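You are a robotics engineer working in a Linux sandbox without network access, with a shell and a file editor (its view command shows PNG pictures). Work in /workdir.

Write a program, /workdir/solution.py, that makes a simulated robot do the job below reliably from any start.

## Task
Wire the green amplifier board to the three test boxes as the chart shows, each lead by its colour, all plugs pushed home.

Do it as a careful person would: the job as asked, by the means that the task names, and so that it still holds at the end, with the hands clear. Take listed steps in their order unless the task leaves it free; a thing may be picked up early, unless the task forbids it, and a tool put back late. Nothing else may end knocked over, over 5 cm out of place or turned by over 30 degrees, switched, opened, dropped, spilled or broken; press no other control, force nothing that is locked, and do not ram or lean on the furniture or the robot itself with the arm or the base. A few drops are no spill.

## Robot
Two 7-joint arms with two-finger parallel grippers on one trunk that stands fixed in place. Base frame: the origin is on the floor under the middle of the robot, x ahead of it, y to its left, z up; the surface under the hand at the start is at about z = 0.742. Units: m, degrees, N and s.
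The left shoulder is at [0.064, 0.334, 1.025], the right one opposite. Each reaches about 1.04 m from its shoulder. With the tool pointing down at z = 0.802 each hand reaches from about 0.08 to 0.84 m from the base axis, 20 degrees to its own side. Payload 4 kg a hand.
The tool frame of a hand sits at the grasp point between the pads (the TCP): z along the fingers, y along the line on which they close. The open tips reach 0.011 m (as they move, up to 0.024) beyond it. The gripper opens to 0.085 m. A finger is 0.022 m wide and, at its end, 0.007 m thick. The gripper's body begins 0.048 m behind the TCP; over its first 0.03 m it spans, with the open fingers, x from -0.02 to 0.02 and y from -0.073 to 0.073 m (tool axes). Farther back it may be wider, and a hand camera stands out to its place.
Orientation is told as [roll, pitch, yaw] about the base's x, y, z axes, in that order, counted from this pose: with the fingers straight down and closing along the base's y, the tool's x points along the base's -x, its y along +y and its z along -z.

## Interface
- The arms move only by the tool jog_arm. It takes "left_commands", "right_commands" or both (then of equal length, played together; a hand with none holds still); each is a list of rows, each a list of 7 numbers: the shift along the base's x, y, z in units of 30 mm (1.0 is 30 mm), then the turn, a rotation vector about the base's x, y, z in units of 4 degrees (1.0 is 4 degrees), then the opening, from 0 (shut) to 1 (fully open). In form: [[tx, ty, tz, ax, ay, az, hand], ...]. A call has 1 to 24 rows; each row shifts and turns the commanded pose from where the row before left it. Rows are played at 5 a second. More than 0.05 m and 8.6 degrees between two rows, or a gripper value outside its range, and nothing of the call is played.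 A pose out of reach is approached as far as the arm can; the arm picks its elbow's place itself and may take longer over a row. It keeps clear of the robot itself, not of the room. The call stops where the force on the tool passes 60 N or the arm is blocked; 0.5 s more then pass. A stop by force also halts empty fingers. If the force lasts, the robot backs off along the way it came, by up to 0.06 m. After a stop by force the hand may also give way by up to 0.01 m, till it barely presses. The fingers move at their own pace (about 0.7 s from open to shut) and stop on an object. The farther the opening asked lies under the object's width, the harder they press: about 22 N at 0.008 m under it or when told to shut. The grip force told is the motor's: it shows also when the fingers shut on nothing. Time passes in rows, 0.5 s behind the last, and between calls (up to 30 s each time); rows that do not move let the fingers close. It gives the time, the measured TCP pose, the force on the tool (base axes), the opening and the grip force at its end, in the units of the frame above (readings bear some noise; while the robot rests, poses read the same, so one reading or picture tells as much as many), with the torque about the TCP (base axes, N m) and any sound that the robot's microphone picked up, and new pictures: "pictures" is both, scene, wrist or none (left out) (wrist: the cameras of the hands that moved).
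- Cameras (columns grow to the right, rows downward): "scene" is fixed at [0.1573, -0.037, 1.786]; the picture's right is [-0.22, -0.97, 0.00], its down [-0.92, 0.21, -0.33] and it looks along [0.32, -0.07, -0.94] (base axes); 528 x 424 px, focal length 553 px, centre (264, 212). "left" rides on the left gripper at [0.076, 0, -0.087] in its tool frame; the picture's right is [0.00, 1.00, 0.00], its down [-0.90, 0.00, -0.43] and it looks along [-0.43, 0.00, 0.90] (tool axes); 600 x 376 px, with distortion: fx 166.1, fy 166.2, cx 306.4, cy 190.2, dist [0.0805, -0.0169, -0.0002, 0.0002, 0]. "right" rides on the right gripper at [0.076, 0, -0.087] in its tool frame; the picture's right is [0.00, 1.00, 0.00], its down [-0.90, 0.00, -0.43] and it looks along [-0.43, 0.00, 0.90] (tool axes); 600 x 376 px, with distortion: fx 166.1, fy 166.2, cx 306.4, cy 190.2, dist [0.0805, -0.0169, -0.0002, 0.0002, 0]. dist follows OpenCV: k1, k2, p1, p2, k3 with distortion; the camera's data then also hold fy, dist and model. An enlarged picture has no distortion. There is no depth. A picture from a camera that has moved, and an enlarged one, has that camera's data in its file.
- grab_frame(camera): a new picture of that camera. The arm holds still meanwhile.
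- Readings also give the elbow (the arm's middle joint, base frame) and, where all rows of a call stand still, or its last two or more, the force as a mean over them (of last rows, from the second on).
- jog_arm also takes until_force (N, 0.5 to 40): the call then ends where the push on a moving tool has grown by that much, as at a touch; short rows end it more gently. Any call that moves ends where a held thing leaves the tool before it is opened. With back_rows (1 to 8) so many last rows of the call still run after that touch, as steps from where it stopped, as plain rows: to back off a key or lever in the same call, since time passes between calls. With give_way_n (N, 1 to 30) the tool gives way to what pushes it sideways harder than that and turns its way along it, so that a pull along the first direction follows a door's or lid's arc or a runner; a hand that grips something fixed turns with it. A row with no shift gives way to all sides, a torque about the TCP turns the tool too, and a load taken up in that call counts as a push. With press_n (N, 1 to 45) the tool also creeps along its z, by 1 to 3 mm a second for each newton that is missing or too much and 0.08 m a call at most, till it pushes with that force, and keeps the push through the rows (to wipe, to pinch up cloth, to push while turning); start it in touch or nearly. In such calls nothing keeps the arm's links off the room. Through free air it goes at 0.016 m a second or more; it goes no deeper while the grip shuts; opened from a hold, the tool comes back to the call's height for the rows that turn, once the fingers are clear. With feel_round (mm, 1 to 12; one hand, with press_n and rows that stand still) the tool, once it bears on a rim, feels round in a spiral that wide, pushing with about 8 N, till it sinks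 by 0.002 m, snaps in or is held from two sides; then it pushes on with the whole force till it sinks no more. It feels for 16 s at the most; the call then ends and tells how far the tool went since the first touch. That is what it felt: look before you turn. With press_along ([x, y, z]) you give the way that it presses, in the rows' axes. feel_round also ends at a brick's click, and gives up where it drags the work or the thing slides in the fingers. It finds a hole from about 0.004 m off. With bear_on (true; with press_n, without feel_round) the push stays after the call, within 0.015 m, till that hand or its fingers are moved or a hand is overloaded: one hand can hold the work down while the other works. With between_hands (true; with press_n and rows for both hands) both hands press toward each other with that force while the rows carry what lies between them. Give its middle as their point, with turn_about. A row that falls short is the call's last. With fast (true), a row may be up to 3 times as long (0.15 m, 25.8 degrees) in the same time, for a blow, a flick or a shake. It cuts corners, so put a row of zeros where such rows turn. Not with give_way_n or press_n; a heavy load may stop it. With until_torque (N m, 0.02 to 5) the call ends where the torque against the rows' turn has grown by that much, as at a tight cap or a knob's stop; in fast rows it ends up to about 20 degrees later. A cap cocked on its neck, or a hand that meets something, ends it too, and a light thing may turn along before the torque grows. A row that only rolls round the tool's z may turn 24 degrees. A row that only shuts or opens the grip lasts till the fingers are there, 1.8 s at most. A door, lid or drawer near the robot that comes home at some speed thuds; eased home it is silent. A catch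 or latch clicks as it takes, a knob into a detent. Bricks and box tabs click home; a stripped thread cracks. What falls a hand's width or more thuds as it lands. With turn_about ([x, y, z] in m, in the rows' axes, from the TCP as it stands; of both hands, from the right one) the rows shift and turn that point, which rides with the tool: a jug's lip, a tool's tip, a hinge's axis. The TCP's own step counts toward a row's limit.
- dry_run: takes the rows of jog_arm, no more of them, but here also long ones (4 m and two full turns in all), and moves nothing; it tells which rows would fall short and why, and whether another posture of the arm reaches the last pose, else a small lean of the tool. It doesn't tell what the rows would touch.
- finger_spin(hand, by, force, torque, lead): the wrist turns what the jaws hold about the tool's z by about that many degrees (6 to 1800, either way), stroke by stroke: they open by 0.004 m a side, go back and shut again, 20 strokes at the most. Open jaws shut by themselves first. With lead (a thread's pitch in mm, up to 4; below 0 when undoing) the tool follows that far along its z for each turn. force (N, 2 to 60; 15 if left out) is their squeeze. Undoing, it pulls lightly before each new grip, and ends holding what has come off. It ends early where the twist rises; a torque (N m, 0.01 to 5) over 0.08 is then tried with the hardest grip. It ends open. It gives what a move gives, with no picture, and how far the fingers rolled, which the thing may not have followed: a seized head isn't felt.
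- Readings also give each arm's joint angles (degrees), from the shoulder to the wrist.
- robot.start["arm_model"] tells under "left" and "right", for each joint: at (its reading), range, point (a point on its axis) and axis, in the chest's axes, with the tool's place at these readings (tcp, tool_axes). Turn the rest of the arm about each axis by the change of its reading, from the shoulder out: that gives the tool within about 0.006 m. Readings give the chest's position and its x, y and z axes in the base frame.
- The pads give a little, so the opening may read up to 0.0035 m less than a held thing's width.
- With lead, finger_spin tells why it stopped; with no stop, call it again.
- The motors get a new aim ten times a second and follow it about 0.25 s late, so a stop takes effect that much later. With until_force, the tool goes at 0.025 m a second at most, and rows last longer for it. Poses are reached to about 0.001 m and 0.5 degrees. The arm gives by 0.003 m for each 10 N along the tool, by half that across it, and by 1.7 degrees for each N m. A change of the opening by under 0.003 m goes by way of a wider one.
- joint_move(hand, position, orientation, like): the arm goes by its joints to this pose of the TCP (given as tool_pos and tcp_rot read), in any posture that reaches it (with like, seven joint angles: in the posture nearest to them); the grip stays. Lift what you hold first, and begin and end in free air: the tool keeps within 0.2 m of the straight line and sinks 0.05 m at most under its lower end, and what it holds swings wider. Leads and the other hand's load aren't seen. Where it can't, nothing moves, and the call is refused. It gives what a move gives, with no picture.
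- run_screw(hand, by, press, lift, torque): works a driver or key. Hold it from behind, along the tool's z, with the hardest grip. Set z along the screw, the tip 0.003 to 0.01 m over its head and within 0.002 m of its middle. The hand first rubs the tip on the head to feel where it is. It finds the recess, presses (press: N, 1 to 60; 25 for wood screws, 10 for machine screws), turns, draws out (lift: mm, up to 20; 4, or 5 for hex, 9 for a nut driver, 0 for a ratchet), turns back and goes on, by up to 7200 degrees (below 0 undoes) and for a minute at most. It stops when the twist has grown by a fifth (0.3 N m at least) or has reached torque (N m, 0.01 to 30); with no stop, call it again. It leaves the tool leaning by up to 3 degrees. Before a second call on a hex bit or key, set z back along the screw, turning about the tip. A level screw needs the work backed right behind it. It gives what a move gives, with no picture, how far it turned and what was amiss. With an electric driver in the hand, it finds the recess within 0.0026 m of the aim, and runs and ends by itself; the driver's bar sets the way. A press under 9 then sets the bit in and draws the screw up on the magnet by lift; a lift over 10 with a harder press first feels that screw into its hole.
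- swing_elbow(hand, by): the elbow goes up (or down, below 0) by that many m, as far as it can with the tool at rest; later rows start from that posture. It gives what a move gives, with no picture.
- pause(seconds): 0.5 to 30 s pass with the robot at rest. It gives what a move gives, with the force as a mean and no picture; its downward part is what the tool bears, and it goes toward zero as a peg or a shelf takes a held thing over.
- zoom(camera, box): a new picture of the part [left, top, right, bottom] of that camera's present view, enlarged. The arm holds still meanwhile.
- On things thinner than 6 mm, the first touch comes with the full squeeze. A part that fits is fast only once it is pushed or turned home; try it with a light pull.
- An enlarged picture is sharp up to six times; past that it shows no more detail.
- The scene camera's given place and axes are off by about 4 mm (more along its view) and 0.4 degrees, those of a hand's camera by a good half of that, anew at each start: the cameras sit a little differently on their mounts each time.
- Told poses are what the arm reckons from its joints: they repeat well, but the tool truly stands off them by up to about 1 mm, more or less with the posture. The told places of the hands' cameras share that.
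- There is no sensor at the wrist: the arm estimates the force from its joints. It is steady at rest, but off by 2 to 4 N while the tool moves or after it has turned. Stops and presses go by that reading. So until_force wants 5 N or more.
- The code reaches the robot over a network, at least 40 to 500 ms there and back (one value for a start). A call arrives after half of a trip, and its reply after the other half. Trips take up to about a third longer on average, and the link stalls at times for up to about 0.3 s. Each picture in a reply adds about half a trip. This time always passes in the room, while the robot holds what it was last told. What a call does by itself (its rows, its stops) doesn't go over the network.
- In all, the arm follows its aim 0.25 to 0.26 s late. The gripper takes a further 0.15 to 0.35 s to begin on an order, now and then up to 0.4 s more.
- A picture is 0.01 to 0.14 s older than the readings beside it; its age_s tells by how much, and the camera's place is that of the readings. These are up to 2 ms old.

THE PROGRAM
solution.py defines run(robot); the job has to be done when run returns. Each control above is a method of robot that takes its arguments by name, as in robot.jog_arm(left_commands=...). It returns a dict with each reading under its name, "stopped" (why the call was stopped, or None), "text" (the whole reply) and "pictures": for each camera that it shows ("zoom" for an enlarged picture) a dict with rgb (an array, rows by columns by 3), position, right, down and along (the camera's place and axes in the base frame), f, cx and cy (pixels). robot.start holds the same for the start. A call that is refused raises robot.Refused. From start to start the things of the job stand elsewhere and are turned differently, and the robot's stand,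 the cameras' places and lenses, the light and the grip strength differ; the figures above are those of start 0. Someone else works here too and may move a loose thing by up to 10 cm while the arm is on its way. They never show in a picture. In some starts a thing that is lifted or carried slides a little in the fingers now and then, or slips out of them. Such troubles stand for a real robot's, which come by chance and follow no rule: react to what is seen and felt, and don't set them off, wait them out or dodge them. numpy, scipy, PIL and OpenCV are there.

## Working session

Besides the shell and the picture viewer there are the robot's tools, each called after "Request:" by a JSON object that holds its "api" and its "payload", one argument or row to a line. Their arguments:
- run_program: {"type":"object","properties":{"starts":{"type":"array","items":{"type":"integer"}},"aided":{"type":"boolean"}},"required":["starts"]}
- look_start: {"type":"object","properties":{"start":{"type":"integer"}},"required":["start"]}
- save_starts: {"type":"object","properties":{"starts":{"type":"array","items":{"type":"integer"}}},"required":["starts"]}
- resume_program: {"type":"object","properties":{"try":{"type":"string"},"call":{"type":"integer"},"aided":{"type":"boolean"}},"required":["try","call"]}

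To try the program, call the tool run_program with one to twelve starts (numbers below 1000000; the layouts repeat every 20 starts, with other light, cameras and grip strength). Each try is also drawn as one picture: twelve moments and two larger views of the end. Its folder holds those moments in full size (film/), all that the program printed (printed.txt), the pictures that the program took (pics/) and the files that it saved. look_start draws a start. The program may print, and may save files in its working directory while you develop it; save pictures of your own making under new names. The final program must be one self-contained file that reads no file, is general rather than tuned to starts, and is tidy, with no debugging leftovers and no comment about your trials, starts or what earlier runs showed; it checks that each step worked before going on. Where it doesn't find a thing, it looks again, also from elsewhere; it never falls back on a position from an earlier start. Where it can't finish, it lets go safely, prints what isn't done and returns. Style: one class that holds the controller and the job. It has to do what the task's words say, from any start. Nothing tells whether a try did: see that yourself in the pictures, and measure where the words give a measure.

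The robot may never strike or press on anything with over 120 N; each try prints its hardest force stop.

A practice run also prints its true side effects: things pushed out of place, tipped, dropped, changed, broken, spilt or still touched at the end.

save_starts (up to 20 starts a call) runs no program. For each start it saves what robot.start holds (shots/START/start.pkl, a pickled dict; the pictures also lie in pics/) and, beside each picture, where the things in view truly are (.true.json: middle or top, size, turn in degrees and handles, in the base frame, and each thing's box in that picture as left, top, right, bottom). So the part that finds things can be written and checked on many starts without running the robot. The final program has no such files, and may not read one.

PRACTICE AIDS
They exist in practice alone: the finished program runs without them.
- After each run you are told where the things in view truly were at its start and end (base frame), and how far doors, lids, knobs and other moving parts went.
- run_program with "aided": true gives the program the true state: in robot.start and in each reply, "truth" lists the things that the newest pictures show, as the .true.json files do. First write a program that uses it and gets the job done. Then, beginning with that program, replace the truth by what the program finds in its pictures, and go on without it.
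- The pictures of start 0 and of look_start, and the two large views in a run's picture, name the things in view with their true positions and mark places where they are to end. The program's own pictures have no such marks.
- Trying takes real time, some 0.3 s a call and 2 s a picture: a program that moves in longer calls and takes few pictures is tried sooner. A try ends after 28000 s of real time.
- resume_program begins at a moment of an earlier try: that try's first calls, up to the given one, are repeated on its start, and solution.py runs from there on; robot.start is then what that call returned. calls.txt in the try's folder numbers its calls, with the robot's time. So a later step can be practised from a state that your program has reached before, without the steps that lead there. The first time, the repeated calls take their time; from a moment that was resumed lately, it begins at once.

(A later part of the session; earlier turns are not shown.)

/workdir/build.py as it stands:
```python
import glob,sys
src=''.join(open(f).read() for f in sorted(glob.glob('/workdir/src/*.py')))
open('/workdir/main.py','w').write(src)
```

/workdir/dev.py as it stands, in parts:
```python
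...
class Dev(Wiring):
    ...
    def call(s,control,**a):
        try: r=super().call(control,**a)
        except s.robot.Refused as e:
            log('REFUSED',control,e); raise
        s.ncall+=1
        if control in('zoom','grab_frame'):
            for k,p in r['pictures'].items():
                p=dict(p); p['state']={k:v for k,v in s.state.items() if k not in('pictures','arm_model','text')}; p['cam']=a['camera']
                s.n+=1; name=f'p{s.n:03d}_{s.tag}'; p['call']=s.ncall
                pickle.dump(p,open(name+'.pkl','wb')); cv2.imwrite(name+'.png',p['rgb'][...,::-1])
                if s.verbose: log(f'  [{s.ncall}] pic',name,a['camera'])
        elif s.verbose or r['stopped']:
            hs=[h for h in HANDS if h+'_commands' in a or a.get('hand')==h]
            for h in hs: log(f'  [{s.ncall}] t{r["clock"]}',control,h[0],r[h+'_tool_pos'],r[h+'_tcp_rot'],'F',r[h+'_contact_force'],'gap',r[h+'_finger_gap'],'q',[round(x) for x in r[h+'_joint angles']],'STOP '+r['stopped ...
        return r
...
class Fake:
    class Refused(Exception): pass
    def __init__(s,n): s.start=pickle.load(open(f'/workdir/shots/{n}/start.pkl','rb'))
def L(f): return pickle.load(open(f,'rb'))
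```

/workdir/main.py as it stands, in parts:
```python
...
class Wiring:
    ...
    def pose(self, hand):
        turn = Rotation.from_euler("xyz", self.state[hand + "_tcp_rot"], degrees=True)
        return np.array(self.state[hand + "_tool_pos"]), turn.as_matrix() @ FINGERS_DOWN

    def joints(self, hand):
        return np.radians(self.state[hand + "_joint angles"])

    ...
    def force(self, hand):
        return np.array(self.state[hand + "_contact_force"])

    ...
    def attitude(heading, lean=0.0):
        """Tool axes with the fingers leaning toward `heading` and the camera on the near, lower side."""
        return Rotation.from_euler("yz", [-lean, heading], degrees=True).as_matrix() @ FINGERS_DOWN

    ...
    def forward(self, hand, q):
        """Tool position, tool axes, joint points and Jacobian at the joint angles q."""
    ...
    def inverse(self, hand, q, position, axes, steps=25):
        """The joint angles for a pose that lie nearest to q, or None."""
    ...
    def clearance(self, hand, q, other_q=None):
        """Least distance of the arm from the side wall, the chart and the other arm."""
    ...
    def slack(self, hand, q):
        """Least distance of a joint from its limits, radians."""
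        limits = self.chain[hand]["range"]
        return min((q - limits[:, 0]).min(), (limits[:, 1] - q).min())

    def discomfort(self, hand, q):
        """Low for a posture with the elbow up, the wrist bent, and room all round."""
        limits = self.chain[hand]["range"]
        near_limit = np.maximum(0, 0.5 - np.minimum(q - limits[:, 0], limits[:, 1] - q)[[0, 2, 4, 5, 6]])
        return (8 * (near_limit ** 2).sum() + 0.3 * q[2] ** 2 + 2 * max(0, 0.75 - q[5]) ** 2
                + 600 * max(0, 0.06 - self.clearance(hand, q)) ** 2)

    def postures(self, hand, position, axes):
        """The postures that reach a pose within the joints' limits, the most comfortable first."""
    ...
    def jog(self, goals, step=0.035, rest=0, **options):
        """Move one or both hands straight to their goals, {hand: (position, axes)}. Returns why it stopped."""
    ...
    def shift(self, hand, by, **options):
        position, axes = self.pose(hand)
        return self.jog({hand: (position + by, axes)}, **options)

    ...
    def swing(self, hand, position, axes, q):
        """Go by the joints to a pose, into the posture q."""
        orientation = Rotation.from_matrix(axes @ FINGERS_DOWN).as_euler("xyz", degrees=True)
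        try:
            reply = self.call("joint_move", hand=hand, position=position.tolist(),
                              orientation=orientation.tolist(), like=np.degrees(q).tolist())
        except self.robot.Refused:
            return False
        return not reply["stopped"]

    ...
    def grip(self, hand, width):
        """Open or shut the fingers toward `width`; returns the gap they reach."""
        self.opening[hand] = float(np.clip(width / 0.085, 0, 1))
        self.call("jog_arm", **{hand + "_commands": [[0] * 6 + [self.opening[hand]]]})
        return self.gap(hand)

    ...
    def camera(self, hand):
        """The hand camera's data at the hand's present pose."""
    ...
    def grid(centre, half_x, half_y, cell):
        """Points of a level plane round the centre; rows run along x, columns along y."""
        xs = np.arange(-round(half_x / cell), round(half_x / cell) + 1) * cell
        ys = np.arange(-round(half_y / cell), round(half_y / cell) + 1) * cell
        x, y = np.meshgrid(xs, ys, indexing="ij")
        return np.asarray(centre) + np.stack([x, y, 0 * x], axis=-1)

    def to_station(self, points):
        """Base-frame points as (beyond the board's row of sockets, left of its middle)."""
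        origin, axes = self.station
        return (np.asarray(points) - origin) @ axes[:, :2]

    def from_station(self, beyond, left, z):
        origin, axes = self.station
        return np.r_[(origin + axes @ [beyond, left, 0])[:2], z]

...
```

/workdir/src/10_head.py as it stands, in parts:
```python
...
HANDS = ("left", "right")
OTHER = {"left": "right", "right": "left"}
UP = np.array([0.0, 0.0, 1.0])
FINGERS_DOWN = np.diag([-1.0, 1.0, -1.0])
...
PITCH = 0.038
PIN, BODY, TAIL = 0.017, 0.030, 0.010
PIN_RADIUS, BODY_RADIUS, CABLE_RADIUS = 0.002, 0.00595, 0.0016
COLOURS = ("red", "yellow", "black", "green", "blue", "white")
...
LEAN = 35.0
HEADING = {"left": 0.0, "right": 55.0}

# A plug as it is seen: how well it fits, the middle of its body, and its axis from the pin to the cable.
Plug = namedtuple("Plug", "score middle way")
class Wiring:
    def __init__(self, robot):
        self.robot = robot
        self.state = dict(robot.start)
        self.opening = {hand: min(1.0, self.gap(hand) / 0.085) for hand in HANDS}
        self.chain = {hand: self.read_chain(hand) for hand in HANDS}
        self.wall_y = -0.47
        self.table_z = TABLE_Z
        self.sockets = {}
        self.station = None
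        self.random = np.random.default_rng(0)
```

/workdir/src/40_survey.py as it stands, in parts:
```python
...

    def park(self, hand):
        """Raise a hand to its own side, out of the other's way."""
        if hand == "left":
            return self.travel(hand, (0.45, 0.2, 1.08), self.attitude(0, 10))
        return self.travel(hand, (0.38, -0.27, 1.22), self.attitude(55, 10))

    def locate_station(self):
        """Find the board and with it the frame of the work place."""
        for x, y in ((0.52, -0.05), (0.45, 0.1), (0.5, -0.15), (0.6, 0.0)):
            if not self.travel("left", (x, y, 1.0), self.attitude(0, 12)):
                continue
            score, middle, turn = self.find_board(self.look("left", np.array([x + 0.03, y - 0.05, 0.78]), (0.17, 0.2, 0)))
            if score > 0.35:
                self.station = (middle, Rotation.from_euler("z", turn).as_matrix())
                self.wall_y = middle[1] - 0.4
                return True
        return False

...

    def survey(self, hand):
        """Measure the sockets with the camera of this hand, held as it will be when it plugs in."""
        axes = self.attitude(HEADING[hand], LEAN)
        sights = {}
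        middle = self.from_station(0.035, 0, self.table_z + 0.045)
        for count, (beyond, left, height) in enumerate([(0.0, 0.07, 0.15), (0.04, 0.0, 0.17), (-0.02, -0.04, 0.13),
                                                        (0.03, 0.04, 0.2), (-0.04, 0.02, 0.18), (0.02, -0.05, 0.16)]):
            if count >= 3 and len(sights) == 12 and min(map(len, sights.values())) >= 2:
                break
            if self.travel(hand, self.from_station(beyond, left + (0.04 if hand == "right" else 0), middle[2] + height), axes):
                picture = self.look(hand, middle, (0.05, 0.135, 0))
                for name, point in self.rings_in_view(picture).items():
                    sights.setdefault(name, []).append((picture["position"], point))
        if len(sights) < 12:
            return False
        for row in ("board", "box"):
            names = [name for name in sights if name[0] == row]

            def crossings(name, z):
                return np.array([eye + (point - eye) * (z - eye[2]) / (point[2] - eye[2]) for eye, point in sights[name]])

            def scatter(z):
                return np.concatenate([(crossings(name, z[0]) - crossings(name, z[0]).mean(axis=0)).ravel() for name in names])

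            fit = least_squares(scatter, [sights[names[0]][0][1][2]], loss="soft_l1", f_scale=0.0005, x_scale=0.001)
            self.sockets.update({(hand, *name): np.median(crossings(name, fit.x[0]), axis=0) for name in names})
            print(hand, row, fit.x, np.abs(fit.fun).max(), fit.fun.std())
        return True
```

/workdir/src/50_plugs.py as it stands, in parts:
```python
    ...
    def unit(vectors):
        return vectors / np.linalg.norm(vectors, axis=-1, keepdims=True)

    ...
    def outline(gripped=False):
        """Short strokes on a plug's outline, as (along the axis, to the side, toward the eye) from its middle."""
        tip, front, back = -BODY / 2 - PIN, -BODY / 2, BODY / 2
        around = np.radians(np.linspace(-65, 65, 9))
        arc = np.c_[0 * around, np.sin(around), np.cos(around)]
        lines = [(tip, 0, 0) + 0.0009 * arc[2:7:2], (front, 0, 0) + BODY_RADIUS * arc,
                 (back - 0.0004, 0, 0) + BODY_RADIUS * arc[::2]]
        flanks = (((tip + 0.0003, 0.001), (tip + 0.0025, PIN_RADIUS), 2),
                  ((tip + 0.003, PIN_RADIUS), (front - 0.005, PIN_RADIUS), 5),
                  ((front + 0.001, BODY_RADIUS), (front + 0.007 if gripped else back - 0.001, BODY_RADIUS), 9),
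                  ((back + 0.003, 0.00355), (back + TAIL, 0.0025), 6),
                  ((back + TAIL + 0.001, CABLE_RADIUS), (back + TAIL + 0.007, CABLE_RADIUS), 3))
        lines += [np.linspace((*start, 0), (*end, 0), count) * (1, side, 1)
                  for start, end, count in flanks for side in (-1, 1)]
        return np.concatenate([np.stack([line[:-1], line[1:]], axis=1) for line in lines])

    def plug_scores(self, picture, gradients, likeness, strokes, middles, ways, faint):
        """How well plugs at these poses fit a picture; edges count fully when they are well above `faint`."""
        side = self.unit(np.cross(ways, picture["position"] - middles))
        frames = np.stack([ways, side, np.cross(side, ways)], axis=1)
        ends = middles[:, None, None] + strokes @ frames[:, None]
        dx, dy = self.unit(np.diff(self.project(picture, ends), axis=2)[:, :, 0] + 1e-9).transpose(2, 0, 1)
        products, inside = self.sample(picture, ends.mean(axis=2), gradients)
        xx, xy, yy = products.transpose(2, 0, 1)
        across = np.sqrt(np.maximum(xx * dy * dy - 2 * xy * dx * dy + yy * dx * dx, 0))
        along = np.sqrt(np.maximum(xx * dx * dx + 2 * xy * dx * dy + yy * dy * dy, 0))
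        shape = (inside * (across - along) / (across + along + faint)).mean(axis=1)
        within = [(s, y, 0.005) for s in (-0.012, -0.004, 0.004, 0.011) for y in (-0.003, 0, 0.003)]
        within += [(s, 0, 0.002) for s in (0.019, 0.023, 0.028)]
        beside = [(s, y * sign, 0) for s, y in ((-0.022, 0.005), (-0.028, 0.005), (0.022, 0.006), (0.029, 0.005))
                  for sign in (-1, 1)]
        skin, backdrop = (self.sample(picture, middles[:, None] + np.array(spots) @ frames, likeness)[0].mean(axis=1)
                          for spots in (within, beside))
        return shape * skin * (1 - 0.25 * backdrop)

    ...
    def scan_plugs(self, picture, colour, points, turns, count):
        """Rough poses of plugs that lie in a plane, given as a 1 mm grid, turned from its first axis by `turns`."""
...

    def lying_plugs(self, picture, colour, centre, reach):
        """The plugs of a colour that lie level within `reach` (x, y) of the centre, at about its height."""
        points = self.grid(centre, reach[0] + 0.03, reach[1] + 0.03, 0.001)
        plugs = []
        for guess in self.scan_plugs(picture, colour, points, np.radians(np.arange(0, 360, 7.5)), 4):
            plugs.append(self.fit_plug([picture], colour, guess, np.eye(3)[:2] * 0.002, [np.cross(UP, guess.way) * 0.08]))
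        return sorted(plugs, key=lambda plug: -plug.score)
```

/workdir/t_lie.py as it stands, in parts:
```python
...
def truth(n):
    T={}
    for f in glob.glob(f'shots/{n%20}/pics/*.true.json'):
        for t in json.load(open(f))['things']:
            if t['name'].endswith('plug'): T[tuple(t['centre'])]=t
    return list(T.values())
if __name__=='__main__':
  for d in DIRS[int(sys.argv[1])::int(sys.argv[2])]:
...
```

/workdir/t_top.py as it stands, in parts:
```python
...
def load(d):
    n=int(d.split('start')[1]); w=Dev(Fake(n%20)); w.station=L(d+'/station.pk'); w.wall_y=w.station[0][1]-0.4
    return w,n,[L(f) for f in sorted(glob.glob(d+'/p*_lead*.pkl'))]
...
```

View /workdir/v/m.png

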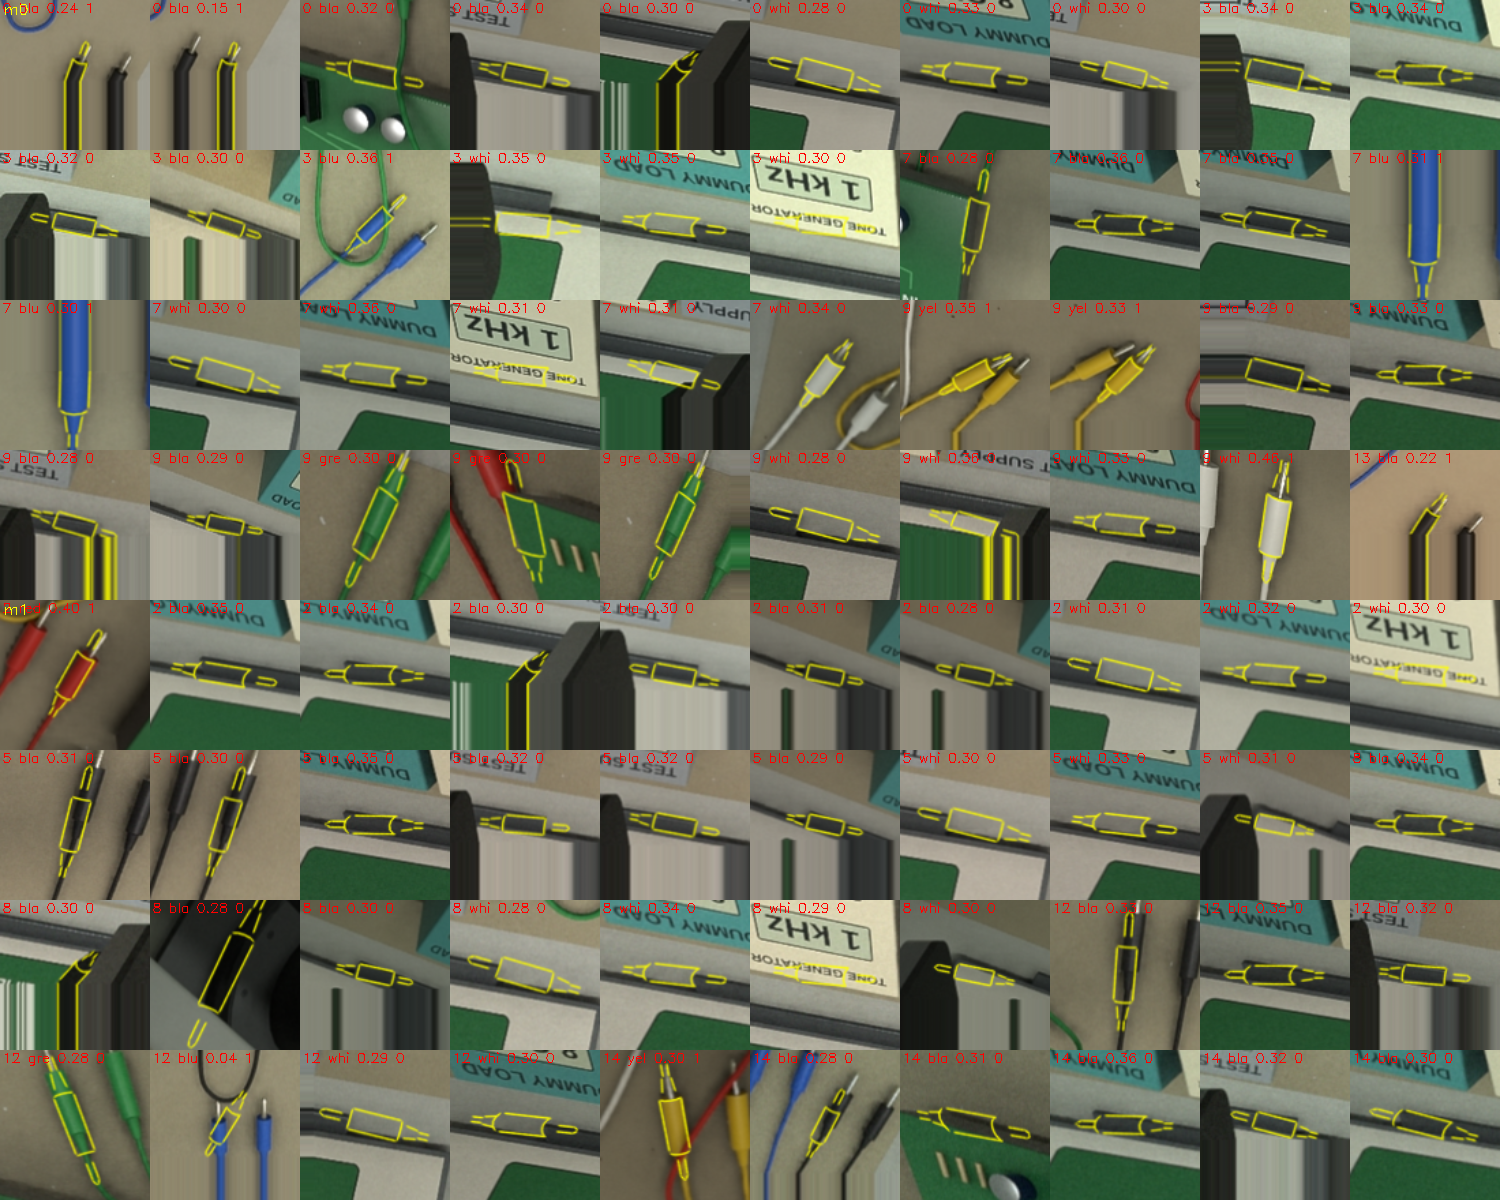

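```bash
cd /workdir; python3 - <<'E'
s=open('src/50_plugs.py').read()
s=s.replace('''        around = np.radians(np.linspace(-65, 65, 9))
''','''        around = np.radians(np.linspace(-65, 65, 17))
''').replace("0.0009 * arc[2:7:2]","0.0009 * arc[2::4]").replace("BODY_RADIUS * arc[::2]]","BODY_RADIUS * arc[::4]]")
a=s.index("    def lying_plugs")
s=s[:a]+'''    def lying_plugs(self, picture, colour, centre, reach):
        """The plugs of a colour that lie level within `reach` (x, y) of the centre, at its height; best first."""
        points = self.grid(centre, reach[0] + 0.03, reach[1] + 0.03, 0.001)
        plugs = []
        for guess in self.scan_plugs(picture, colour, points, np.radians(np.arange(0, 360, 7.5)), 4):
            plug = max((self.fit_plug([picture], colour, guess._replace(way=sign * guess.way), np.eye(3)[:2] * 0.002,
                                      [np.cross(UP, guess.way) * 0.08]) for sign in (1, -1)), key=lambda p: p.score)
            if plug.score > 0.38 and all(np.linalg.norm(plug.middle - known.middle) > 0.009 for known in plugs):
                plugs.append(plug)
        return sorted(plugs, key=lambda plug: -plug.score)

    def upright_guesses(self, picture, colour, centre, reach):
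        """Rough poses of plugs that hang, pin down, within `reach` of the centre; best first."""
        away = self.unit((centre - picture["position"]) * (1, 1, 0))
        side = np.cross(UP, away)
        flat = self.grid((0, 0, 0), reach + 0.03, reach + 0.01, 0.001)
        ray = centre - picture["position"]
        steps = round(reach / np.linalg.norm(ray) / 0.15)
        guesses = []
        for scale in 1.13 ** np.arange(-steps, steps + 1):
            points = picture["position"] + scale * ray + flat[..., :1] * UP + flat[..., 1:2] * side
            guesses += self.scan_plugs(picture, colour, points, np.radians(np.arange(-24, 25, 6)), 3)
        return sorted(guesses, key=lambda plug: -plug.score)[:4]

'''
open('src/50_plugs.py','w').write(s)

s=open('src/10_head.py').read()
s=s.replace('''HEADING = {"left": 0.0, "right": 55.0}
''','''HEADING = {"left": 0.0, "right": 55.0}
SIDE = {"left": 1.0, "right": -1.0}
''')
s=s.replace("        self.station = None\n","""        self.station = None
        self.overview = []
        self.holds = {hand: None for hand in HANDS}
        self.in_hand = {}
""")
open('src/10_head.py','w').write(s)

s=open('src/40_survey.py').read()
a=s.index("    def park"); b=s.index("    def locate_station")
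s=s[:a]+s[b:]
s=s.replace("            print(hand, row, fit.x, np.abs(fit.fun).max(), fit.fun.std())\n","")
s=s.replace('''    def survey(self, hand):
        """Measure the sockets with the camera of this hand, held as it will be when it plugs in."""
        axes = self.attitude(HEADING[hand], LEAN)
''','''    def survey(self):
        """Measure the twelve sockets from several sides."""
        hand, axes = "left", self.attitude(HEADING["left"], LEAN)
''').replace('left + (0.04 if hand == "right" else 0)','left').replace("{(hand, *name): np.median","{name: np.median")
open('src/40_survey.py','w').write(s)
E
cat > src/25_places.py <<'E'
    def azimuth(self, hand, position):
        """The direction from the hand's shoulder to a place, degrees."""
        offset = position - self.chain[hand]["points"][1]
        return np.degrees(np.arctan2(offset[1], offset[0]))

    def easy(self, hand, position, lean):
        """An attitude at this place that keeps the wrist well within its range."""
        return self.attitude(self.azimuth(hand, position) + 33, lean)

    def park(self, hand):
        """Raise a hand to its own side, out of the other's way."""
        position = np.array([0.46, 0.38, 1.1] if hand == "left" else [0.38, -0.27, 1.2])
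        return self.travel(hand, position, self.easy(hand, position, 15))

E
cat > src/60_pick.py <<'E'
    # ------------------------------------------------------------------ picking a lead up

    def look_over(self, hand, turn):
        """Take pictures of the hand's side of the table; each turn takes them from another place."""
        beyond, left = [(-0.06, 0.2), (-0.1, 0.26), (0.02, 0.14)][turn % 3]
        position = self.from_station(beyond, SIDE[hand] * left, self.table_z + 0.27)
        self.park(OTHER[hand])
        if self.travel(hand, position, self.easy(hand, position, 10)):
            for left in (0.3, 0.0) if hand == "left" else (-0.26,):
                for beyond in (-0.11, 0.11):
                    centre = self.from_station(beyond, left, self.table_z + BODY_RADIUS)
                    self.overview.append((self.look(hand, centre, (0.13, 0.17, 0)), centre))

    def spot_lead(self, colour):
        """Roughly where a plug of this colour lies, or None. Looks anew if the overview shows none."""
        for turn in range(4):
            if not self.overview:
                for hand in HANDS:
                    self.look_over(hand, turn)
            plugs = [plug for picture, centre in self.overview
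                     for plug in self.lying_plugs(picture, colour, centre, (0.11, 0.15))]
            if plugs:
                return max(plugs, key=lambda plug: plug.score)
            self.overview = []
        return None

    def crowding(self, picture, plug, along):
        """What speaks against gripping a lying plug at `along` from its middle: things under the fingers or beside the hand."""
        side = np.cross(UP, plug.way)
        flat = self.grid((along, 0, 0), 0.012, 0.025, 0.001)
        points = plug.middle + flat[..., :1] * plug.way + flat[..., 1:2] * side
        shares = [self.sample(picture, points, self.likeness(picture, colour))[0] for colour in COLOURS]
        taken = np.max([share - np.percentile(share, 30) for share in shares], axis=0)
        beyond, left = self.to_station(plug.middle + along * plug.way)
        room = min(np.hypot(max(0, abs(left) - 0.135), max(0, -0.085 - beyond)), left + 0.39, 0.46 - left)
        return max(taken[:, 7:18].mean(), taken[:, -18:-7].mean()) + 6 * max(0, 0.07 - room) + 4 * abs(along)

    def pick_attitude(self, hand, position, way):
        """Fingers down across a plug, rolled to whichever side the wrist reaches better."""
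        heading = np.degrees(np.arctan2(way[1], way[0]))
        options = [self.attitude(heading), self.attitude(heading + 180)]

        def effort(axes):
            return min((self.discomfort(hand, q) + 0.15 * np.abs(q - self.joints(hand)).max()
                        for q in self.postures(hand, position, axes)[:6]), default=np.inf)

        return min(options, key=effort)

    def pick(self, colour, attempt):
        """Find the lead on the table, take it by a plug and lift it clear. Returns whether a hand has it."""
        rough = self.spot_lead(colour)
        if rough is None:
            return False
        hand = "left" if self.to_station(rough.middle)[1] > 0 else "right"
        self.park(OTHER[hand])
        self.opening[hand] = 0.02 / 0.085
        position = rough.middle + (0, 0, 0.16)
        position[1] = max(position[1], self.wall_y + 0.13)
        if not self.travel(hand, position, self.easy(hand, position, 0)):
            return False
        picture = self.look(hand, rough.middle, (0.075, 0.075, 0))
        grips = [(plug, along) for plug in self.lying_plugs(picture, colour, rough.middle, (0.06, 0.06))
                 for along in (0, -0.005, 0.005, -0.01, 0.01, 0.016, 0.036)]
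        if not grips:
            self.overview = []
            return False
        plug, along = min(grips, key=lambda grip: self.crowding(picture, *grip) - 0.5 * grip[0].score
                          + 0.1 * attempt * self.random.random())
        above = plug.middle + along * plug.way + (0, 0, 0.075)
        axes = self.pick_attitude(hand, above, plug.way)
        if not self.travel(hand, above + (0, 0, 0.07), axes) or self.jog({hand: (above, axes)}):
            return False
        again = self.lying_plugs(self.look(hand, plug.middle, (0.04, 0.04, 0)), colour, plug.middle, (0.015, 0.015))
        again = [seen for seen in again if np.linalg.norm(seen.middle - plug.middle) < 0.008 and seen.way @ plug.way > 0.98]
        if not again:
            self.shift(hand, (0, 0, 0.1))
            self.overview = []
            return False
        plug = again[0]
        on_cable = along > BODY / 2 + TAIL
        goal = np.r_[(plug.middle + along * plug.way)[:2], self.table_z + (0.0245 if on_cable else 0.0265)]
        self.jog({hand: (goal + (0, 0, 0.018), axes)}, 0.015)
        self.jog({hand: (goal, axes)}, 0.005, until_force=8)
        low_enough = self.pose(hand)[0][2] < goal[2] + 0.003
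        if not (low_enough and (0.0015 if on_cable else 0.009) < self.grip(hand, 0) < 0.014):
            self.grip(hand, 0.02)
            self.shift(hand, (0, 0, 0.15))
            return False
        self.holds[hand] = "loosely"
        self.in_hand[hand] = (self.gap(hand), axes.T @ plug.way, along)
        self.shift(hand, (0, 0, 0.06), step=0.015)
        high = np.r_[goal[0], max(goal[1], self.wall_y + 0.15), self.table_z + 0.5]
        self.jog({hand: (high, self.carrying(hand, high, 25))}, 0.025)
        return True

    def carrying(self, hand, position, lean):
        """The attitude at a place that leans away from the shoulder and keeps the wrist's present roll."""
        here, axes = self.pose(hand)
        turn = Rotation.from_euler("z", -self.azimuth(hand, here), degrees=True).as_matrix() @ axes
        roll = np.degrees(np.arctan2(-turn[0, 1], turn[1, 1]))
        return Rotation.from_euler("zyz", [roll, -lean, self.azimuth(hand, position)], degrees=True).as_matrix() @ FINGERS_DOWN

E
cat > src/70_take.py <<'E'
    # ------------------------------------------------------------------ getting both plugs upright in the hands

    def meeting_place(self):
        """Where a plug is to hang when a hand takes it: over the free table beside the board."""
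        return self.from_station(-0.03, 0.25, self.table_z + 0.21)

    @staticmethod
    def tcp_for(plug, axes):
        """Where the tool stands to hold a plug with the front of its body clear of the fingertips."""
        return plug.middle + 0.008 * plug.way - 0.012 * axes[:, 2]

    @staticmethod
    def aligning(start, end, limit):
        """The least turn from one direction toward another, by `limit` degrees at most."""
        axis = np.cross(start, end)
        sine = np.linalg.norm(axis) + 1e-9
        return Rotation.from_rotvec(axis / sine * min(np.arctan2(sine, start @ end), np.radians(limit))).as_matrix()

    def hanging_pose(self, hand):
        """The pose in which the holding hand lets the lead's other plug hang at the meeting place."""
        place = self.meeting_place()
        if self.holds[hand] == "upright":
            return place + (0, 0, 0.25), self.easy(hand, place, LEAN)
        _, way, along = self.in_hand[hand]
        axes = self.carrying(hand, place, 25)
        return place + (0, 0, 0.28 - along) - (0.065 - along) * axes @ way * (1, 1, 0.5) + 0.02 * (UP - axes[:, 2] * (1, 1, 0)), axes

    def find_hanging(self, hand, colour):
        """Measure the hanging plug from two sides; None if it isn't seen."""
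        plug, reach, pictures = Plug(0.0, self.meeting_place(), UP), 0.08, []
        axes = self.easy(hand, plug.middle, LEAN)
        ahead, side = self.unit(axes[:, 2] * (1, 1, 0)), axes[:, 1] * SIDE[hand]
        for back, aside, up in ((0.1, 0.08, 0.07), (0.06, -0.01, 0.05), (0.08, 0.06, 0.02), (0.13, 0, 0.09), (0.06, 0.07, 0.05)):
            if not self.travel(hand, self.tcp_for(plug, axes) - back * ahead + aside * side + up * UP, axes):
                continue
            pictures.append(self.look(hand, plug.middle, np.array([0.6, 0.6, 1.0]) * reach + 0.01))
            guesses = self.upright_guesses(pictures[-1], colour, plug.middle, reach)
            fits = []
            for guess in guesses + [plug] * (plug.score > 0):
                ray = self.unit(guess.middle - pictures[-1]["position"])
                leeway = [0.008 * ray, 0.002 * self.unit(np.cross(ray, UP)), 0.002 * UP]
                fits.append(self.fit_plug(pictures[-2:] if plug.score else pictures[-1:], colour, guess, leeway, np.eye(3)[:2] * 0.08))
            best = max(fits, key=lambda fit: fit.score, default=plug._replace(score=0.0))
            if best.score > 0.35 and plug.score:
                return best
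            plug, reach = (best, 0.04) if best.score > 0.3 else (plug._replace(score=0.0), 0.08)
        return None

    def held_plug(self, hand, colour, picture):
        """The plug between the fingers as a picture of that hand shows it; None if it is not fit for plugging in."""
        position, axes = self.pose(hand)
        middle, way = self.in_hand[hand][1:]
        middle, way = position + axes @ middle, axes @ way
        across = np.cross(axes[:, 1], way)
        plug = max((self.fit_plug([picture], colour, Plug(0, middle + slid * way, way),
                                  [0.003 * way, 0.003 * across, 0.0015 * axes[:, 1]], [0.06 * across, 0.01 * axes[:, 1]], True)
                    for slid in (0, -0.006, 0.006)), key=lambda fit: fit.score)
        self.in_hand[hand] = (self.gap(hand), axes.T @ (plug.middle - position), axes.T @ plug.way)
        middle, way = self.in_hand[hand][1:]
        lean = np.degrees(np.arctan2(-way[0], -way[2]))
        sticks_out = (np.array([0.011, 0, 0.024]) - middle) @ way + BODY / 2
        return plug if plug.score > 0.25 and abs(lean - LEAN) < 12 and 0.002 < sticks_out < 0.018 else None

    def take_hanging(self, hand, colour):
        """Let the other hand's lead hang, and take its free plug upright. Returns whether that worked."""
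        holder = OTHER[hand]
        self.opening[hand] = 0.6
        if self.jog({holder: self.hanging_pose(holder)}, 0.025):
            return False
        self.call("pause", seconds=1.5)
        plug = self.find_hanging(hand, colour)
        if plug is None:
            return False
        axes = self.aligning(UP, plug.way, 14) @ self.easy(hand, plug.middle, LEAN)
        goal, back = self.tcp_for(plug, axes), -0.05 * self.unit(axes[:, 2] * (1, 1, 0))
        if not self.jog({hand: (goal + back, axes)}, 0.025) and not self.jog({hand: (goal, axes)}, 0.012):
            if 0.0095 < self.grip(hand, 0) < 0.0135:
                self.in_hand[hand] = (self.gap(hand), axes.T @ (plug.middle - goal), axes.T @ plug.way)
                if self.held_plug(hand, colour, self.look(hand, plug.middle, (0.008, 0.008, 0.033))):
                    self.holds[hand] = "upright"
                    return True
        self.grip(hand, 0.05)
        self.shift(hand, 1.6 * back)
        return False

    def side_by_side(self, place):
        """Bring both hands, with the lead slack between them, to either side of a place."""
        goals = {}
        for hand in HANDS:
            position = place + (0, 0.095 * SIDE[hand], 0)
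            axes = self.easy(hand, position, LEAN) if self.holds[hand] == "upright" else self.carrying(hand, position, 20)
            goals[hand] = (position, axes)
        heights = {hand: self.pose(hand)[0][2] for hand in HANDS}
        if abs(heights["left"] - heights["right"]) > 0.15:
            top = max(HANDS, key=heights.get)
            goals = {hand: (position + (0.06 if hand == top else -0.06) * UP, axes) for hand, (position, axes) in goals.items()}
        return not self.jog(goals, 0.02)

    def let_hang(self, hand):
        """Let go of this hand's plug so that it hangs from the other hand."""
        keeper = OTHER[hand]
        position, axes = self.hanging_pose(keeper)
        aside = position + (0, 0.17 * SIDE[hand], -0.12)
        if self.side_by_side(position + (0, 0.08 * SIDE[hand], -0.1)):
            self.jog({keeper: (position, axes), hand: (aside, self.carrying(hand, aside, 15))}, 0.02)
        self.grip(hand, 0.05)
        self.holds[hand] = None
        clear = aside + (-0.03, 0.08 * SIDE[hand], 0.01)
        self.jog({hand: (clear, self.pose(hand)[1])})
        self.travel(hand, clear, self.easy(hand, clear, 25))

E
cat > src/80_plug.py <<'E'
    # ------------------------------------------------------------------ plugging in

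    def plugging_pose(self, hand, tip):
        """The pose that stands the held plug upright with the tip of its pin at a place."""
        _, middle, way = self.in_hand[hand]
        axes = self.attitude(HEADING[hand], LEAN)
        axes = self.aligning(axes @ way, UP, 9) @ axes
        return tip - axes @ (middle - (BODY / 2 + PIN) * way), axes

    def tip(self, hand):
        _, middle, way = self.in_hand[hand]
        position, axes = self.pose(hand)
        return position + axes @ (middle - (BODY / 2 + PIN) * way)

    def bring_tip(self, hand, tip, step):
        """Move the held plug's tip to a place; the other hand keeps the lead slack if it holds it."""
        goals = {hand: self.plugging_pose(hand, tip)}
        other = OTHER[hand]
        if self.holds[other]:
            goals[other] = (goals[hand][0] + (-0.03, 0.165 * SIDE[other], 0.085), self.attitude(HEADING[other] - 15 * SIDE[other], LEAN))
        return not self.jog(goals, step)

    @staticmethod
    def meet(sights):
        """The point nearest to the rays (eye, point)."""
        across = [np.eye(3) - np.outer(point - eye, point - eye) / np.sum((point - eye) ** 2) for eye, point in sights]
        return np.linalg.solve(sum(across), sum(a @ eye for a, (eye, _) in zip(across, sights)))

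    def plug_in(self, hand, colour, name):
        """Push the held plug home in a socket and let go. Returns what came of it."""
        socket = self.sockets[name]
        ahead = self.unit(self.attitude(HEADING[hand], LEAN)[:, 2] * (1, 1, 0))
        if not self.bring_tip(hand, socket + 0.04 * ahead + 0.085 * UP, 0.025):
            return "stopped"
        picture = self.look(hand, socket, (0.025, 0.025, 0))
        ring, score = self.find_ring(picture, socket, 0.014)
        self.note("high", ring, score)
        if score < 0.5:
            return "unseen"
        sights = [(picture["position"], ring)]
        if not (self.bring_tip(hand, ring + 0.06 * UP, 0.02) and self.bring_tip(hand, ring + 0.01 * UP, 0.012)):
            return "stopped"
        picture = self.look(hand, ring + 0.03 * UP, (0.01, 0.01, 0.036))
        ring, score = self.find_ring(picture, ring, 0.008)
        self.note("low", ring, score)
        if score < 0.5:
            return "unseen"
        socket = self.meet(sights + [(picture["position"], ring)])
        if not self.held_plug(hand, colour, picture):
            return "askew"
        self.note("socket", socket, "tip", self.tip(hand))
        for attempt in range(4):
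            self.shift(hand, socket + 0.003 * UP - self.tip(hand), step=0.005)
            self.shift(hand, (socket - self.tip(hand)) * (1, 1, 0) - 0.012 * UP, step=0.002, until_force=9)
            depth = (socket - self.tip(hand))[2]
            self.note("depth", depth)
            if depth > 0.004:
                break
            picture = self.look(hand, socket + 0.025 * UP, (0.01, 0.01, 0.032))
            if not self.held_plug(hand, colour, picture):
                return "askew"
            eye, tip = picture["position"], self.tip(hand)
            true_tip = eye + (tip - eye) * (socket[2] - eye[2]) / (tip[2] - eye[2])
            self.note("missed by", true_tip - socket, tip - socket)
            gap, middle, way = self.in_hand[hand]
            self.in_hand[hand] = (gap, middle + self.pose(hand)[1].T @ (true_tip - tip), way)
            self.shift(hand, 0.006 * UP)
        else:
            return "missed"
        still = [[0] * 6 + [self.opening[hand]]] * 8
        reply = self.call("jog_arm", **{hand + "_commands": still}, press_n=18, press_along=[0, 0, -1])
        self.note("pressed", (socket - self.tip(hand))[2], reply.get("heard"), reply["text"][:200])
        self.shift(hand, 0.00025 * max(0, self.force(hand)[2]) * UP)
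        self.grip(hand, 0.024)
        self.holds[hand] = None
        self.shift(hand, -0.05 * self.pose(hand)[1][:, 2], step=0.015)
        picture = self.look(hand, socket + 0.02 * UP, (0.012, 0.012, 0.03))
        home = Plug(0, socket + BODY / 2 * UP, UP)
        plug = self.fit_plug([picture], colour, home, [0.002 * UP, 0.0007 * np.cross(UP, ahead)], [0.02 * np.cross(UP, ahead)])
        self.note("stands", plug.score, plug.middle - home.middle)
        self.shift(hand, 0.1 * UP)
        return "home"

    def note(self, *words):
        pass

    def wire(self, colour, box, board):
        for attempt in range(8):
            for hand in HANDS:
                if self.holds[hand] and self.gap(hand) < 0.5 * self.in_hand[hand][0]:
                    self.note("LOST", hand)
                    self.holds[hand] = None
            holding = [hand for hand in HANDS if self.holds[hand]]
            self.note("step", colour, self.holds)
            if not holding:
                self.pick(colour, attempt)
            elif len(holding) == 1:
                self.take_hanging(OTHER[holding[0]], colour)
            elif "loosely" in self.holds.values():
                self.let_hang(next(hand for hand in HANDS if self.holds[hand] == "loosely"))
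            else:
                self.side_by_side(self.from_station(-0.01, 0.15, self.table_z + 0.3))
                result = self.plug_in("right", colour, ("box", box))
                self.note("RESULT", colour, "box", result)
                if result != "home":
                    return False
                self.park("right")
                result = self.plug_in("left", colour, ("board", board))
                self.note("RESULT", colour, "board", result)
                return result == "home"
        return False

    def work(self):
        position, axes = self.pose("right")
        self.travel("right", (position[0], max(position[1], -0.3), 1.12), axes)
        self.park("right")
        if not (self.locate_station() and self.survey()):
            return
        for colour, box, board in (("red", 0, 1), ("yellow", 2, 0), ("black", 1, 4), ("green", 3, 2), ("blue", 4, 3), ("white", 5, 5)):
            if not self.wire(colour, box, board):
                return
        self.park("left")
E
python3 build.py
cat > t_kin.py <<'E'
from dev import *
import json,glob
from t_lie import truth
class Kin:
    """kinematic stand-in for the robot"""
    class Refused(Exception): pass
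    def __init__(s,n):
        s.start=pickle.load(open(f'/workdir/shots/{n}/start.pkl','rb')); s.m=Wiring(s); s.q={h:s.m.joints(h) for h in HANDS}; s.t=0; s.gaps={h:0.085 for h in HANDS}; s.worst={}; s.w=None; s.jm=0
    def reply(s):
        r={'stopped':None,'clock':round(s.t,1),'text':''}
        for h in HANDS:
            p,R=s.m.forward(h,s.q[h])[:2]
            r.update({h+'_tool_pos':p.round(4).tolist(),h+'_tcp_rot':Rotation.from_matrix(R@FINGERS_DOWN).as_euler('xyz',degrees=True).round(1).tolist(),h+'_joint angles':np.degrees(s.q[h]).tolist(),h+'_finger_gap':s.gaps[h],h+'_contact_force':[0,0,0]})
        return r
    def check(s):
        import inspect
        where='/'.join([f.function for f in inspect.stack(0) if f.function not in('check','jog_arm','joint_move','call','jog','shift','swing','travel','<module>','work','wire','sim','grip')][:2])
        for h in HANDS:
            c=s.w.clearance(h,s.q[h],s.q[OTHER[h]]); sl=s.w.slack(h,s.q[h])
            for k,v in(('clear',c),('slack '+h,sl),('j6 '+h,abs(s.q[h][5]))):
                if v<s.worst.get((where,k),(9,))[0]: s.worst[where,k]=(v,s.w.colour,np.degrees(s.q[h]).round().astype(int).tolist())
    def jog_arm(s,**a):
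        rows={h:a[h+'_commands'] for h in HANDS if h+'_commands' in a}; P={h:list(s.m.forward(h,s.q[h])[:2]) for h in rows}
        for i in range(len(list(rows.values())[0])):
            for h in rows:
                r=np.array(rows[h][i],float); P[h][0]=P[h][0]+r[:3]*0.03; P[h][1]=Rotation.from_rotvec(r[3:6]*4,degrees=True).as_matrix()@P[h][1]
                q=s.m.inverse(h,s.q[h],*P[h])
                if q is None: s.worst['UNREACH',h]=(-1,s.w.colour,P[h][0])
                else: s.q[h]=q
                s.gaps[h]=max(0.012,r[6]*0.085)
            s.t+=0.2
            if i%2==0: s.check()
        s.t+=0.9; return s.reply()
    def joint_move(s,hand,position,orientation,like):
        q0=s.q[hand]; q1=np.radians(like); s.t+=1.5+np.abs(q1-q0).max()*2.6; s.jm+=1
        for q in np.linspace(q0,q1,8): s.q[hand]=q; s.check()
        return s.reply()
    def pause(s,seconds): s.t+=seconds; return s.reply()
class W(Dev):
    verbose=False; colour=''
    def look(s,hand,c,reach): s.robot.t+=0.5; return dict(position=s.camera(hand)['position'],hand=hand)
    def locate_station(s):
        s.station=(np.r_[s.B,0.777],np.eye(3)); s.wall_y=s.B[1]-0.4; return s.travel('left',(0.52,-0.05,1.0),s.attitude(0,12))
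    def survey(s):
        for i in range(6):
            s.sockets['board',i]=s.from_station(0,(2.5-i)*PITCH,0.777); s.sockets['box',i]=s.from_station(0.07,(1-i//2)*0.092+(0.5-i%2)*PITCH,0.797)
        return True
    def lying_plugs(s,p,colour,c,reach):
        s.colour=colour
        return [pl for pl in s.P[colour] if (np.abs(pl.middle-c)[:2]<np.array(reach)+0.02).all()]
    def likeness(s,*a): return None
    def sample(s,p,pts,im=None): return np.zeros(pts.shape[:2]),None
    def upright_guesses(s,*a): return [Plug(0.5,s.hang,UP)]
    def find_hanging(s,hand,colour):
        s.hang=s.meeting_place()+s.random.uniform(-1,1,3)*0.03; r=super().find_hanging(hand,colour)
        if r is None: print('no hang',hand,colour)
        return r
    def fit_plug(s,p,colour,g,*a): return g._replace(score=0.6)
    def held_plug(s,*a): return True
    def find_ring(s,p,c,r): return c,0.9
    def travel(s,*a,**k):
        r=super().travel(*a,**k)
        if not r: print('travel failed',s.colour,a[0],a[1],sys._getframe(1).f_code.co_name)
        return r
BOARD={0:(.45,-.17),1:(.6,-.12),2:(.45,-.07),3:(.6,-.17),5:(.55,-.07),7:(.55,-.17),8:(.45,-.17),9:(.55,-.07),12:(.55,-.17),13:(.55,-.07),14:(.65,-.07),17:(.6,-.07),18:(.65,-.07),19:(.55,-.07)}
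def sim(n):
    k=Kin(n); w=W(k); k.w=w; w.B=np.array(BOARD[n])
    if os.path.exists(f'runs/010_start{n}/station.pk'): w.B=L(f'runs/010_start{n}/station.pk')[0][:2]
    w.P={c:[] for c in COLOURS}
    for t in truth(n):
        y=(t['yaw']-90)%360; y=-40 if 60<y<300 else y; y=np.radians(y)
        w.P[t['name'].split()[0]].append(Plug(0.5,np.array(t['centre']),np.array([np.cos(y),np.sin(y),0])))
    y=np.radians(np.random.default_rng(n).uniform(-35,35))
    w.P['white']=[Plug(0.5,np.r_[w.B+[-0.03,-0.32],0.747],np.array([np.cos(y),np.sin(y),0]))]
    t0=time.time(); w.work()
    print('==',n,w.B,'t',round(k.t),'joint moves',k.jm,'last',w.colour,w.holds,f'cpu {time.time()-t0:.0f}')
    for (where,kind),v in k.worst.items():
        if v[0]<(0.01 if kind=='clear' else 0.12 if 'slack' in kind else 0.2): print('   ',where,kind,round(v[0],3),*v[1:])
if __name__=='__main__':
    for n in sys.argv[1:]: sim(int(n))
E
export OMP_NUM_THREADS=1; (python3 t_kin.py 0 2 14 > v/a.txt 2>&1 &  python3 t_kin.py 1 3 5 > v/b.txt 2>&1; wait); cat v/a.txt v/b.txt
```

```text
== 0 [ 0.45 -0.17] t 660 joint moves 6 last white {'left': None, 'right': None} cpu 3
     clear -0.083  [2, 12, 33, 101, -7, 69, -147]
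    park clear 0.007 white [76, 45, 9, 64, 29, 63, 96]
    pick slack right -0.5 red [-74, -19, -40, 94, -23, 82, 204]
    pick j6 right 0.076 yellow [-2, 29, 2, 146, -13, 4, -141]
    take_hanging clear -0.002 red [29, 12, -29, 117, 54, 42, 89]
    take_hanging slack left -0.123 black [-33, -14, -48, 83, -19, 83, 182]
    take_hanging slack right -0.569 red [-77, -25, -83, 69, -41, 91, 208]
    find_hanging/find_hanging slack left -0.123 black [-33, -14, -48, 83, -19, 83, 182]
    find_hanging/find_hanging slack right -0.569 red [-77, -25, -83, 69, -41, 91, 208]
    side_by_side/let_hang clear 0.007 red [28, 11, -29, 117, 52, 43, 91]
    side_by_side/let_hang slack left -0.125 black [-34, -14, -47, 84, -18, 82, 182]
    side_by_side/let_hang slack right -0.629 red [-79, -25, -77, 84, -36, 84, 211]
    let_hang slack left -0.316 black [-48, -9, -36, 106, -13, 68, 193]
    let_hang slack right -0.811 red [-76, -22, -71, 101, -31, 75, 221]
    bring_tip/plug_in clear -0.014 white [70, 51, 8, 62, 30, 54, 102]
    bring_tip/plug_in j6 right 0.04 red [-4, 36, -32, 118, -66, 2, -77]
    plug_in j6 right 0.014 red [-5, 37, -34, 118, -66, 1, -77]
== 2 [ 0.45 -0.07] t 651 joint moves 11 last white {'left': None, 'right': None} cpu 3
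    park slack left -0.433 red [33, 9, 17, 132, -22, 4, 200]
    park j6 left 0.076 red [33, 9, 17, 132, -22, 4, 200]
    pick clear -0.107 yellow [73, -29, 25, 101, 24, 87, -204]
    pick slack left 0.01 blue [1, -11, -20, 85, -8, 81, 174]
    pick slack right -0.508 yellow [73, -28, 29, 108, 23, 81, -204]
    take_hanging clear -0.091 yellow [74, -26, 23, 92, 23, 90, -203]
    take_hanging slack left 0.014 blue [0, -14, -18, 87, -8, 81, 174]
    take_hanging slack right -0.48 yellow [74, -26, 23, 92, 23, 90, -203]
    find_hanging/find_hanging slack left 0.017 blue [-1, -16, -17, 88, -8, 82, 174]
    side_by_side/let_hang clear -0.012 white [35, 6, -10, 124, 49, 39, 91]
    side_by_side/let_hang slack left 0.021 blue [-3, -15, -15, 90, -7, 81, 174]
    let_hang slack left -0.195 blue [-18, -6, 3, 105, -5, 66, 186]
    side_by_side clear 0.001 blue [44, 4, 5, 126, 48, 37, 91]
    bring_tip/plug_in slack left -0.433 red [33, 9, 17, 132, -22, 4, 200]
    bring_tip/plug_in j6 left 0.075 red [51, 12, 32, 131, -19, 4, 190]
    bring_tip/plug_in j6 right 0.024 black [9, 37, -26, 114, -40, 1, -112]
    plug_in slack left -0.433 red [33, 9, 17, 132, -22, 4, 200]
    plug_in j6 left 0.076 red [33, 9, 17, 132, -22, 4, 200]
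    plug_in j6 right 0.001 red [15, 38, -23, 112, -42, 0, -113]
travel failed red left [0.5709 0.1292 1.0416] find_hanging
travel failed blue left [0.5854 0.172  1.0392] find_hanging
== 14 [ 0.648 -0.072] t 647 joint moves 4 last white {'left': None, 'right': None} cpu 3
    pick slack right 0.081 red [72, 9, 84, 73, -15, 81, -170]
    take_hanging clear -0.022 blue [7, 29, -26, 94, 55, 48, 98]
    take_hanging slack right -0.049 red [49, 43, 56, 14, -49, 103, -178]
    UNREACH right -1 white [0.5932 0.115  1.2397]
    find_hanging/find_hanging slack right -0.049 red [49, 43, 56, 14, -49, 103, -178]
    side_by_side/let_hang clear -0.016 red [14, 27, -22, 94, 51, 47, 100]
    side_by_side/let_hang slack right 0.0 red [51, 42, 57, 21, -47, 101, -175]
    let_hang slack left 0.1 blue [-32, 23, -32, 74, 12, 71, 169]
    side_by_side clear -0.023 blue [7, 29, -26, 94, 55, 48, 98]
    plug_in clear 0.009 blue [-13, 48, -27, 84, -16, 30, -114]
travel failed red left [0.52   0.0879 1.0416] find_hanging
travel failed white left [0.5321 0.0798 1.0338] find_hanging
== 1 [ 0.6  -0.12] t 645 joint moves 5 last white {'left': None, 'right': None} cpu 3
     clear -0.017  [-45, 19, -66, 85, 18, 87, 160]
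    park clear -0.021 white [39, 55, -48, 58, 73, 77, 92]
    park/pick clear -0.009 green [54, 47, -7, 62, 42, 58, 104]
    pick slack right -0.422 red [79, -14, 56, 81, 19, 82, -199]
    take_hanging clear -0.016 white [2, 35, -53, 97, 70, 60, 87]
    take_hanging slack right -0.402 red [81, -12, 57, 81, 17, 81, -198]
    find_hanging/find_hanging slack right 0.095 red [63, 32, 55, 40, -35, 93, -170]
    side_by_side/let_hang clear -0.015 white [1, 34, -54, 97, 69, 60, 88]
    side_by_side/let_hang slack right 0.109 red [63, 31, 55, 43, -35, 91, -169]
    side_by_side clear -0.005 blue [2, 29, -43, 100, 64, 53, 90]
    bring_tip/plug_in clear -0.003 white [12, -7, 9, 86, -9, 89, -139]
    plug_in clear -0.037 white [43, 59, -47, 51, 74, 77, 96]
travel failed red left [0.5184 0.0432 1.0416] find_hanging
travel failed white left [0.5305 0.0351 1.0338] find_hanging
== 3 [ 0.6  -0.17] t 664 joint moves 6 last white {'left': None, 'right': None} cpu 3
     clear -0.051  [11, 17, 39, 99, -12, 68, -149]
    park clear -0.053 white [47, 60, -44, 42, 71, 80, 99]
    park/pick clear -0.046 green [50, 56, -27, 47, 57, 71, 101]
    pick clear -0.018 green [46, 53, -30, 54, 54, 69, 102]
    pick slack right -0.265 red [77, -11, 50, 82, 13, 81, -190]
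    take_hanging clear -0.027 white [9, 36, -50, 93, 69, 59, 90]
    take_hanging slack right -0.228 red [78, -8, 52, 80, 10, 80, -188]
    side_by_side/let_hang clear -0.022 white [8, 35, -50, 93, 68, 59, 90]
    side_by_side clear -0.001 blue [8, 31, -42, 96, 64, 54, 91]
    bring_tip/plug_in clear -0.022 white [50, 71, -42, 33, 74, 75, 102]
    plug_in clear -0.077 white [52, 65, -43, 32, 72, 81, 104]
== 5 [ 0.55 -0.07] t 665 joint moves 6 last white {'left': None, 'right': None} cpu 2
     clear -0.013  [-30, 26, -60, 86, 23, 81, 149]
    park j6 left 0.175 red [4, 21, -12, 115, 19, 10, 163]
    take_hanging clear -0.012 red [25, 15, -12, 111, 49, 40, 96]
    side_by_side/let_hang clear -0.019 red [25, 15, -12, 111, 48, 40, 97]
    let_hang slack left -0.035 black [-7, 7, 10, 92, -5, 66, 177]
    side_by_side clear -0.006 blue [32, 15, 3, 112, 44, 37, 100]
    bring_tip/plug_in slack left -0.003 red [-9, 17, -23, 107, 11, 23, 175]
    bring_tip/plug_in j6 left 0.142 yellow [69, 43, 36, 110, 5, 8, 129]
    plug_in clear -0.006 white [60, 42, -2, 72, 40, 55, 99]
    plug_in j6 left 0.097 yellow [69, 45, 36, 110, 4, 6, 129]
    plug_in j6 right 0.199 red [11, 47, -24, 93, 1, 11, -149]
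```

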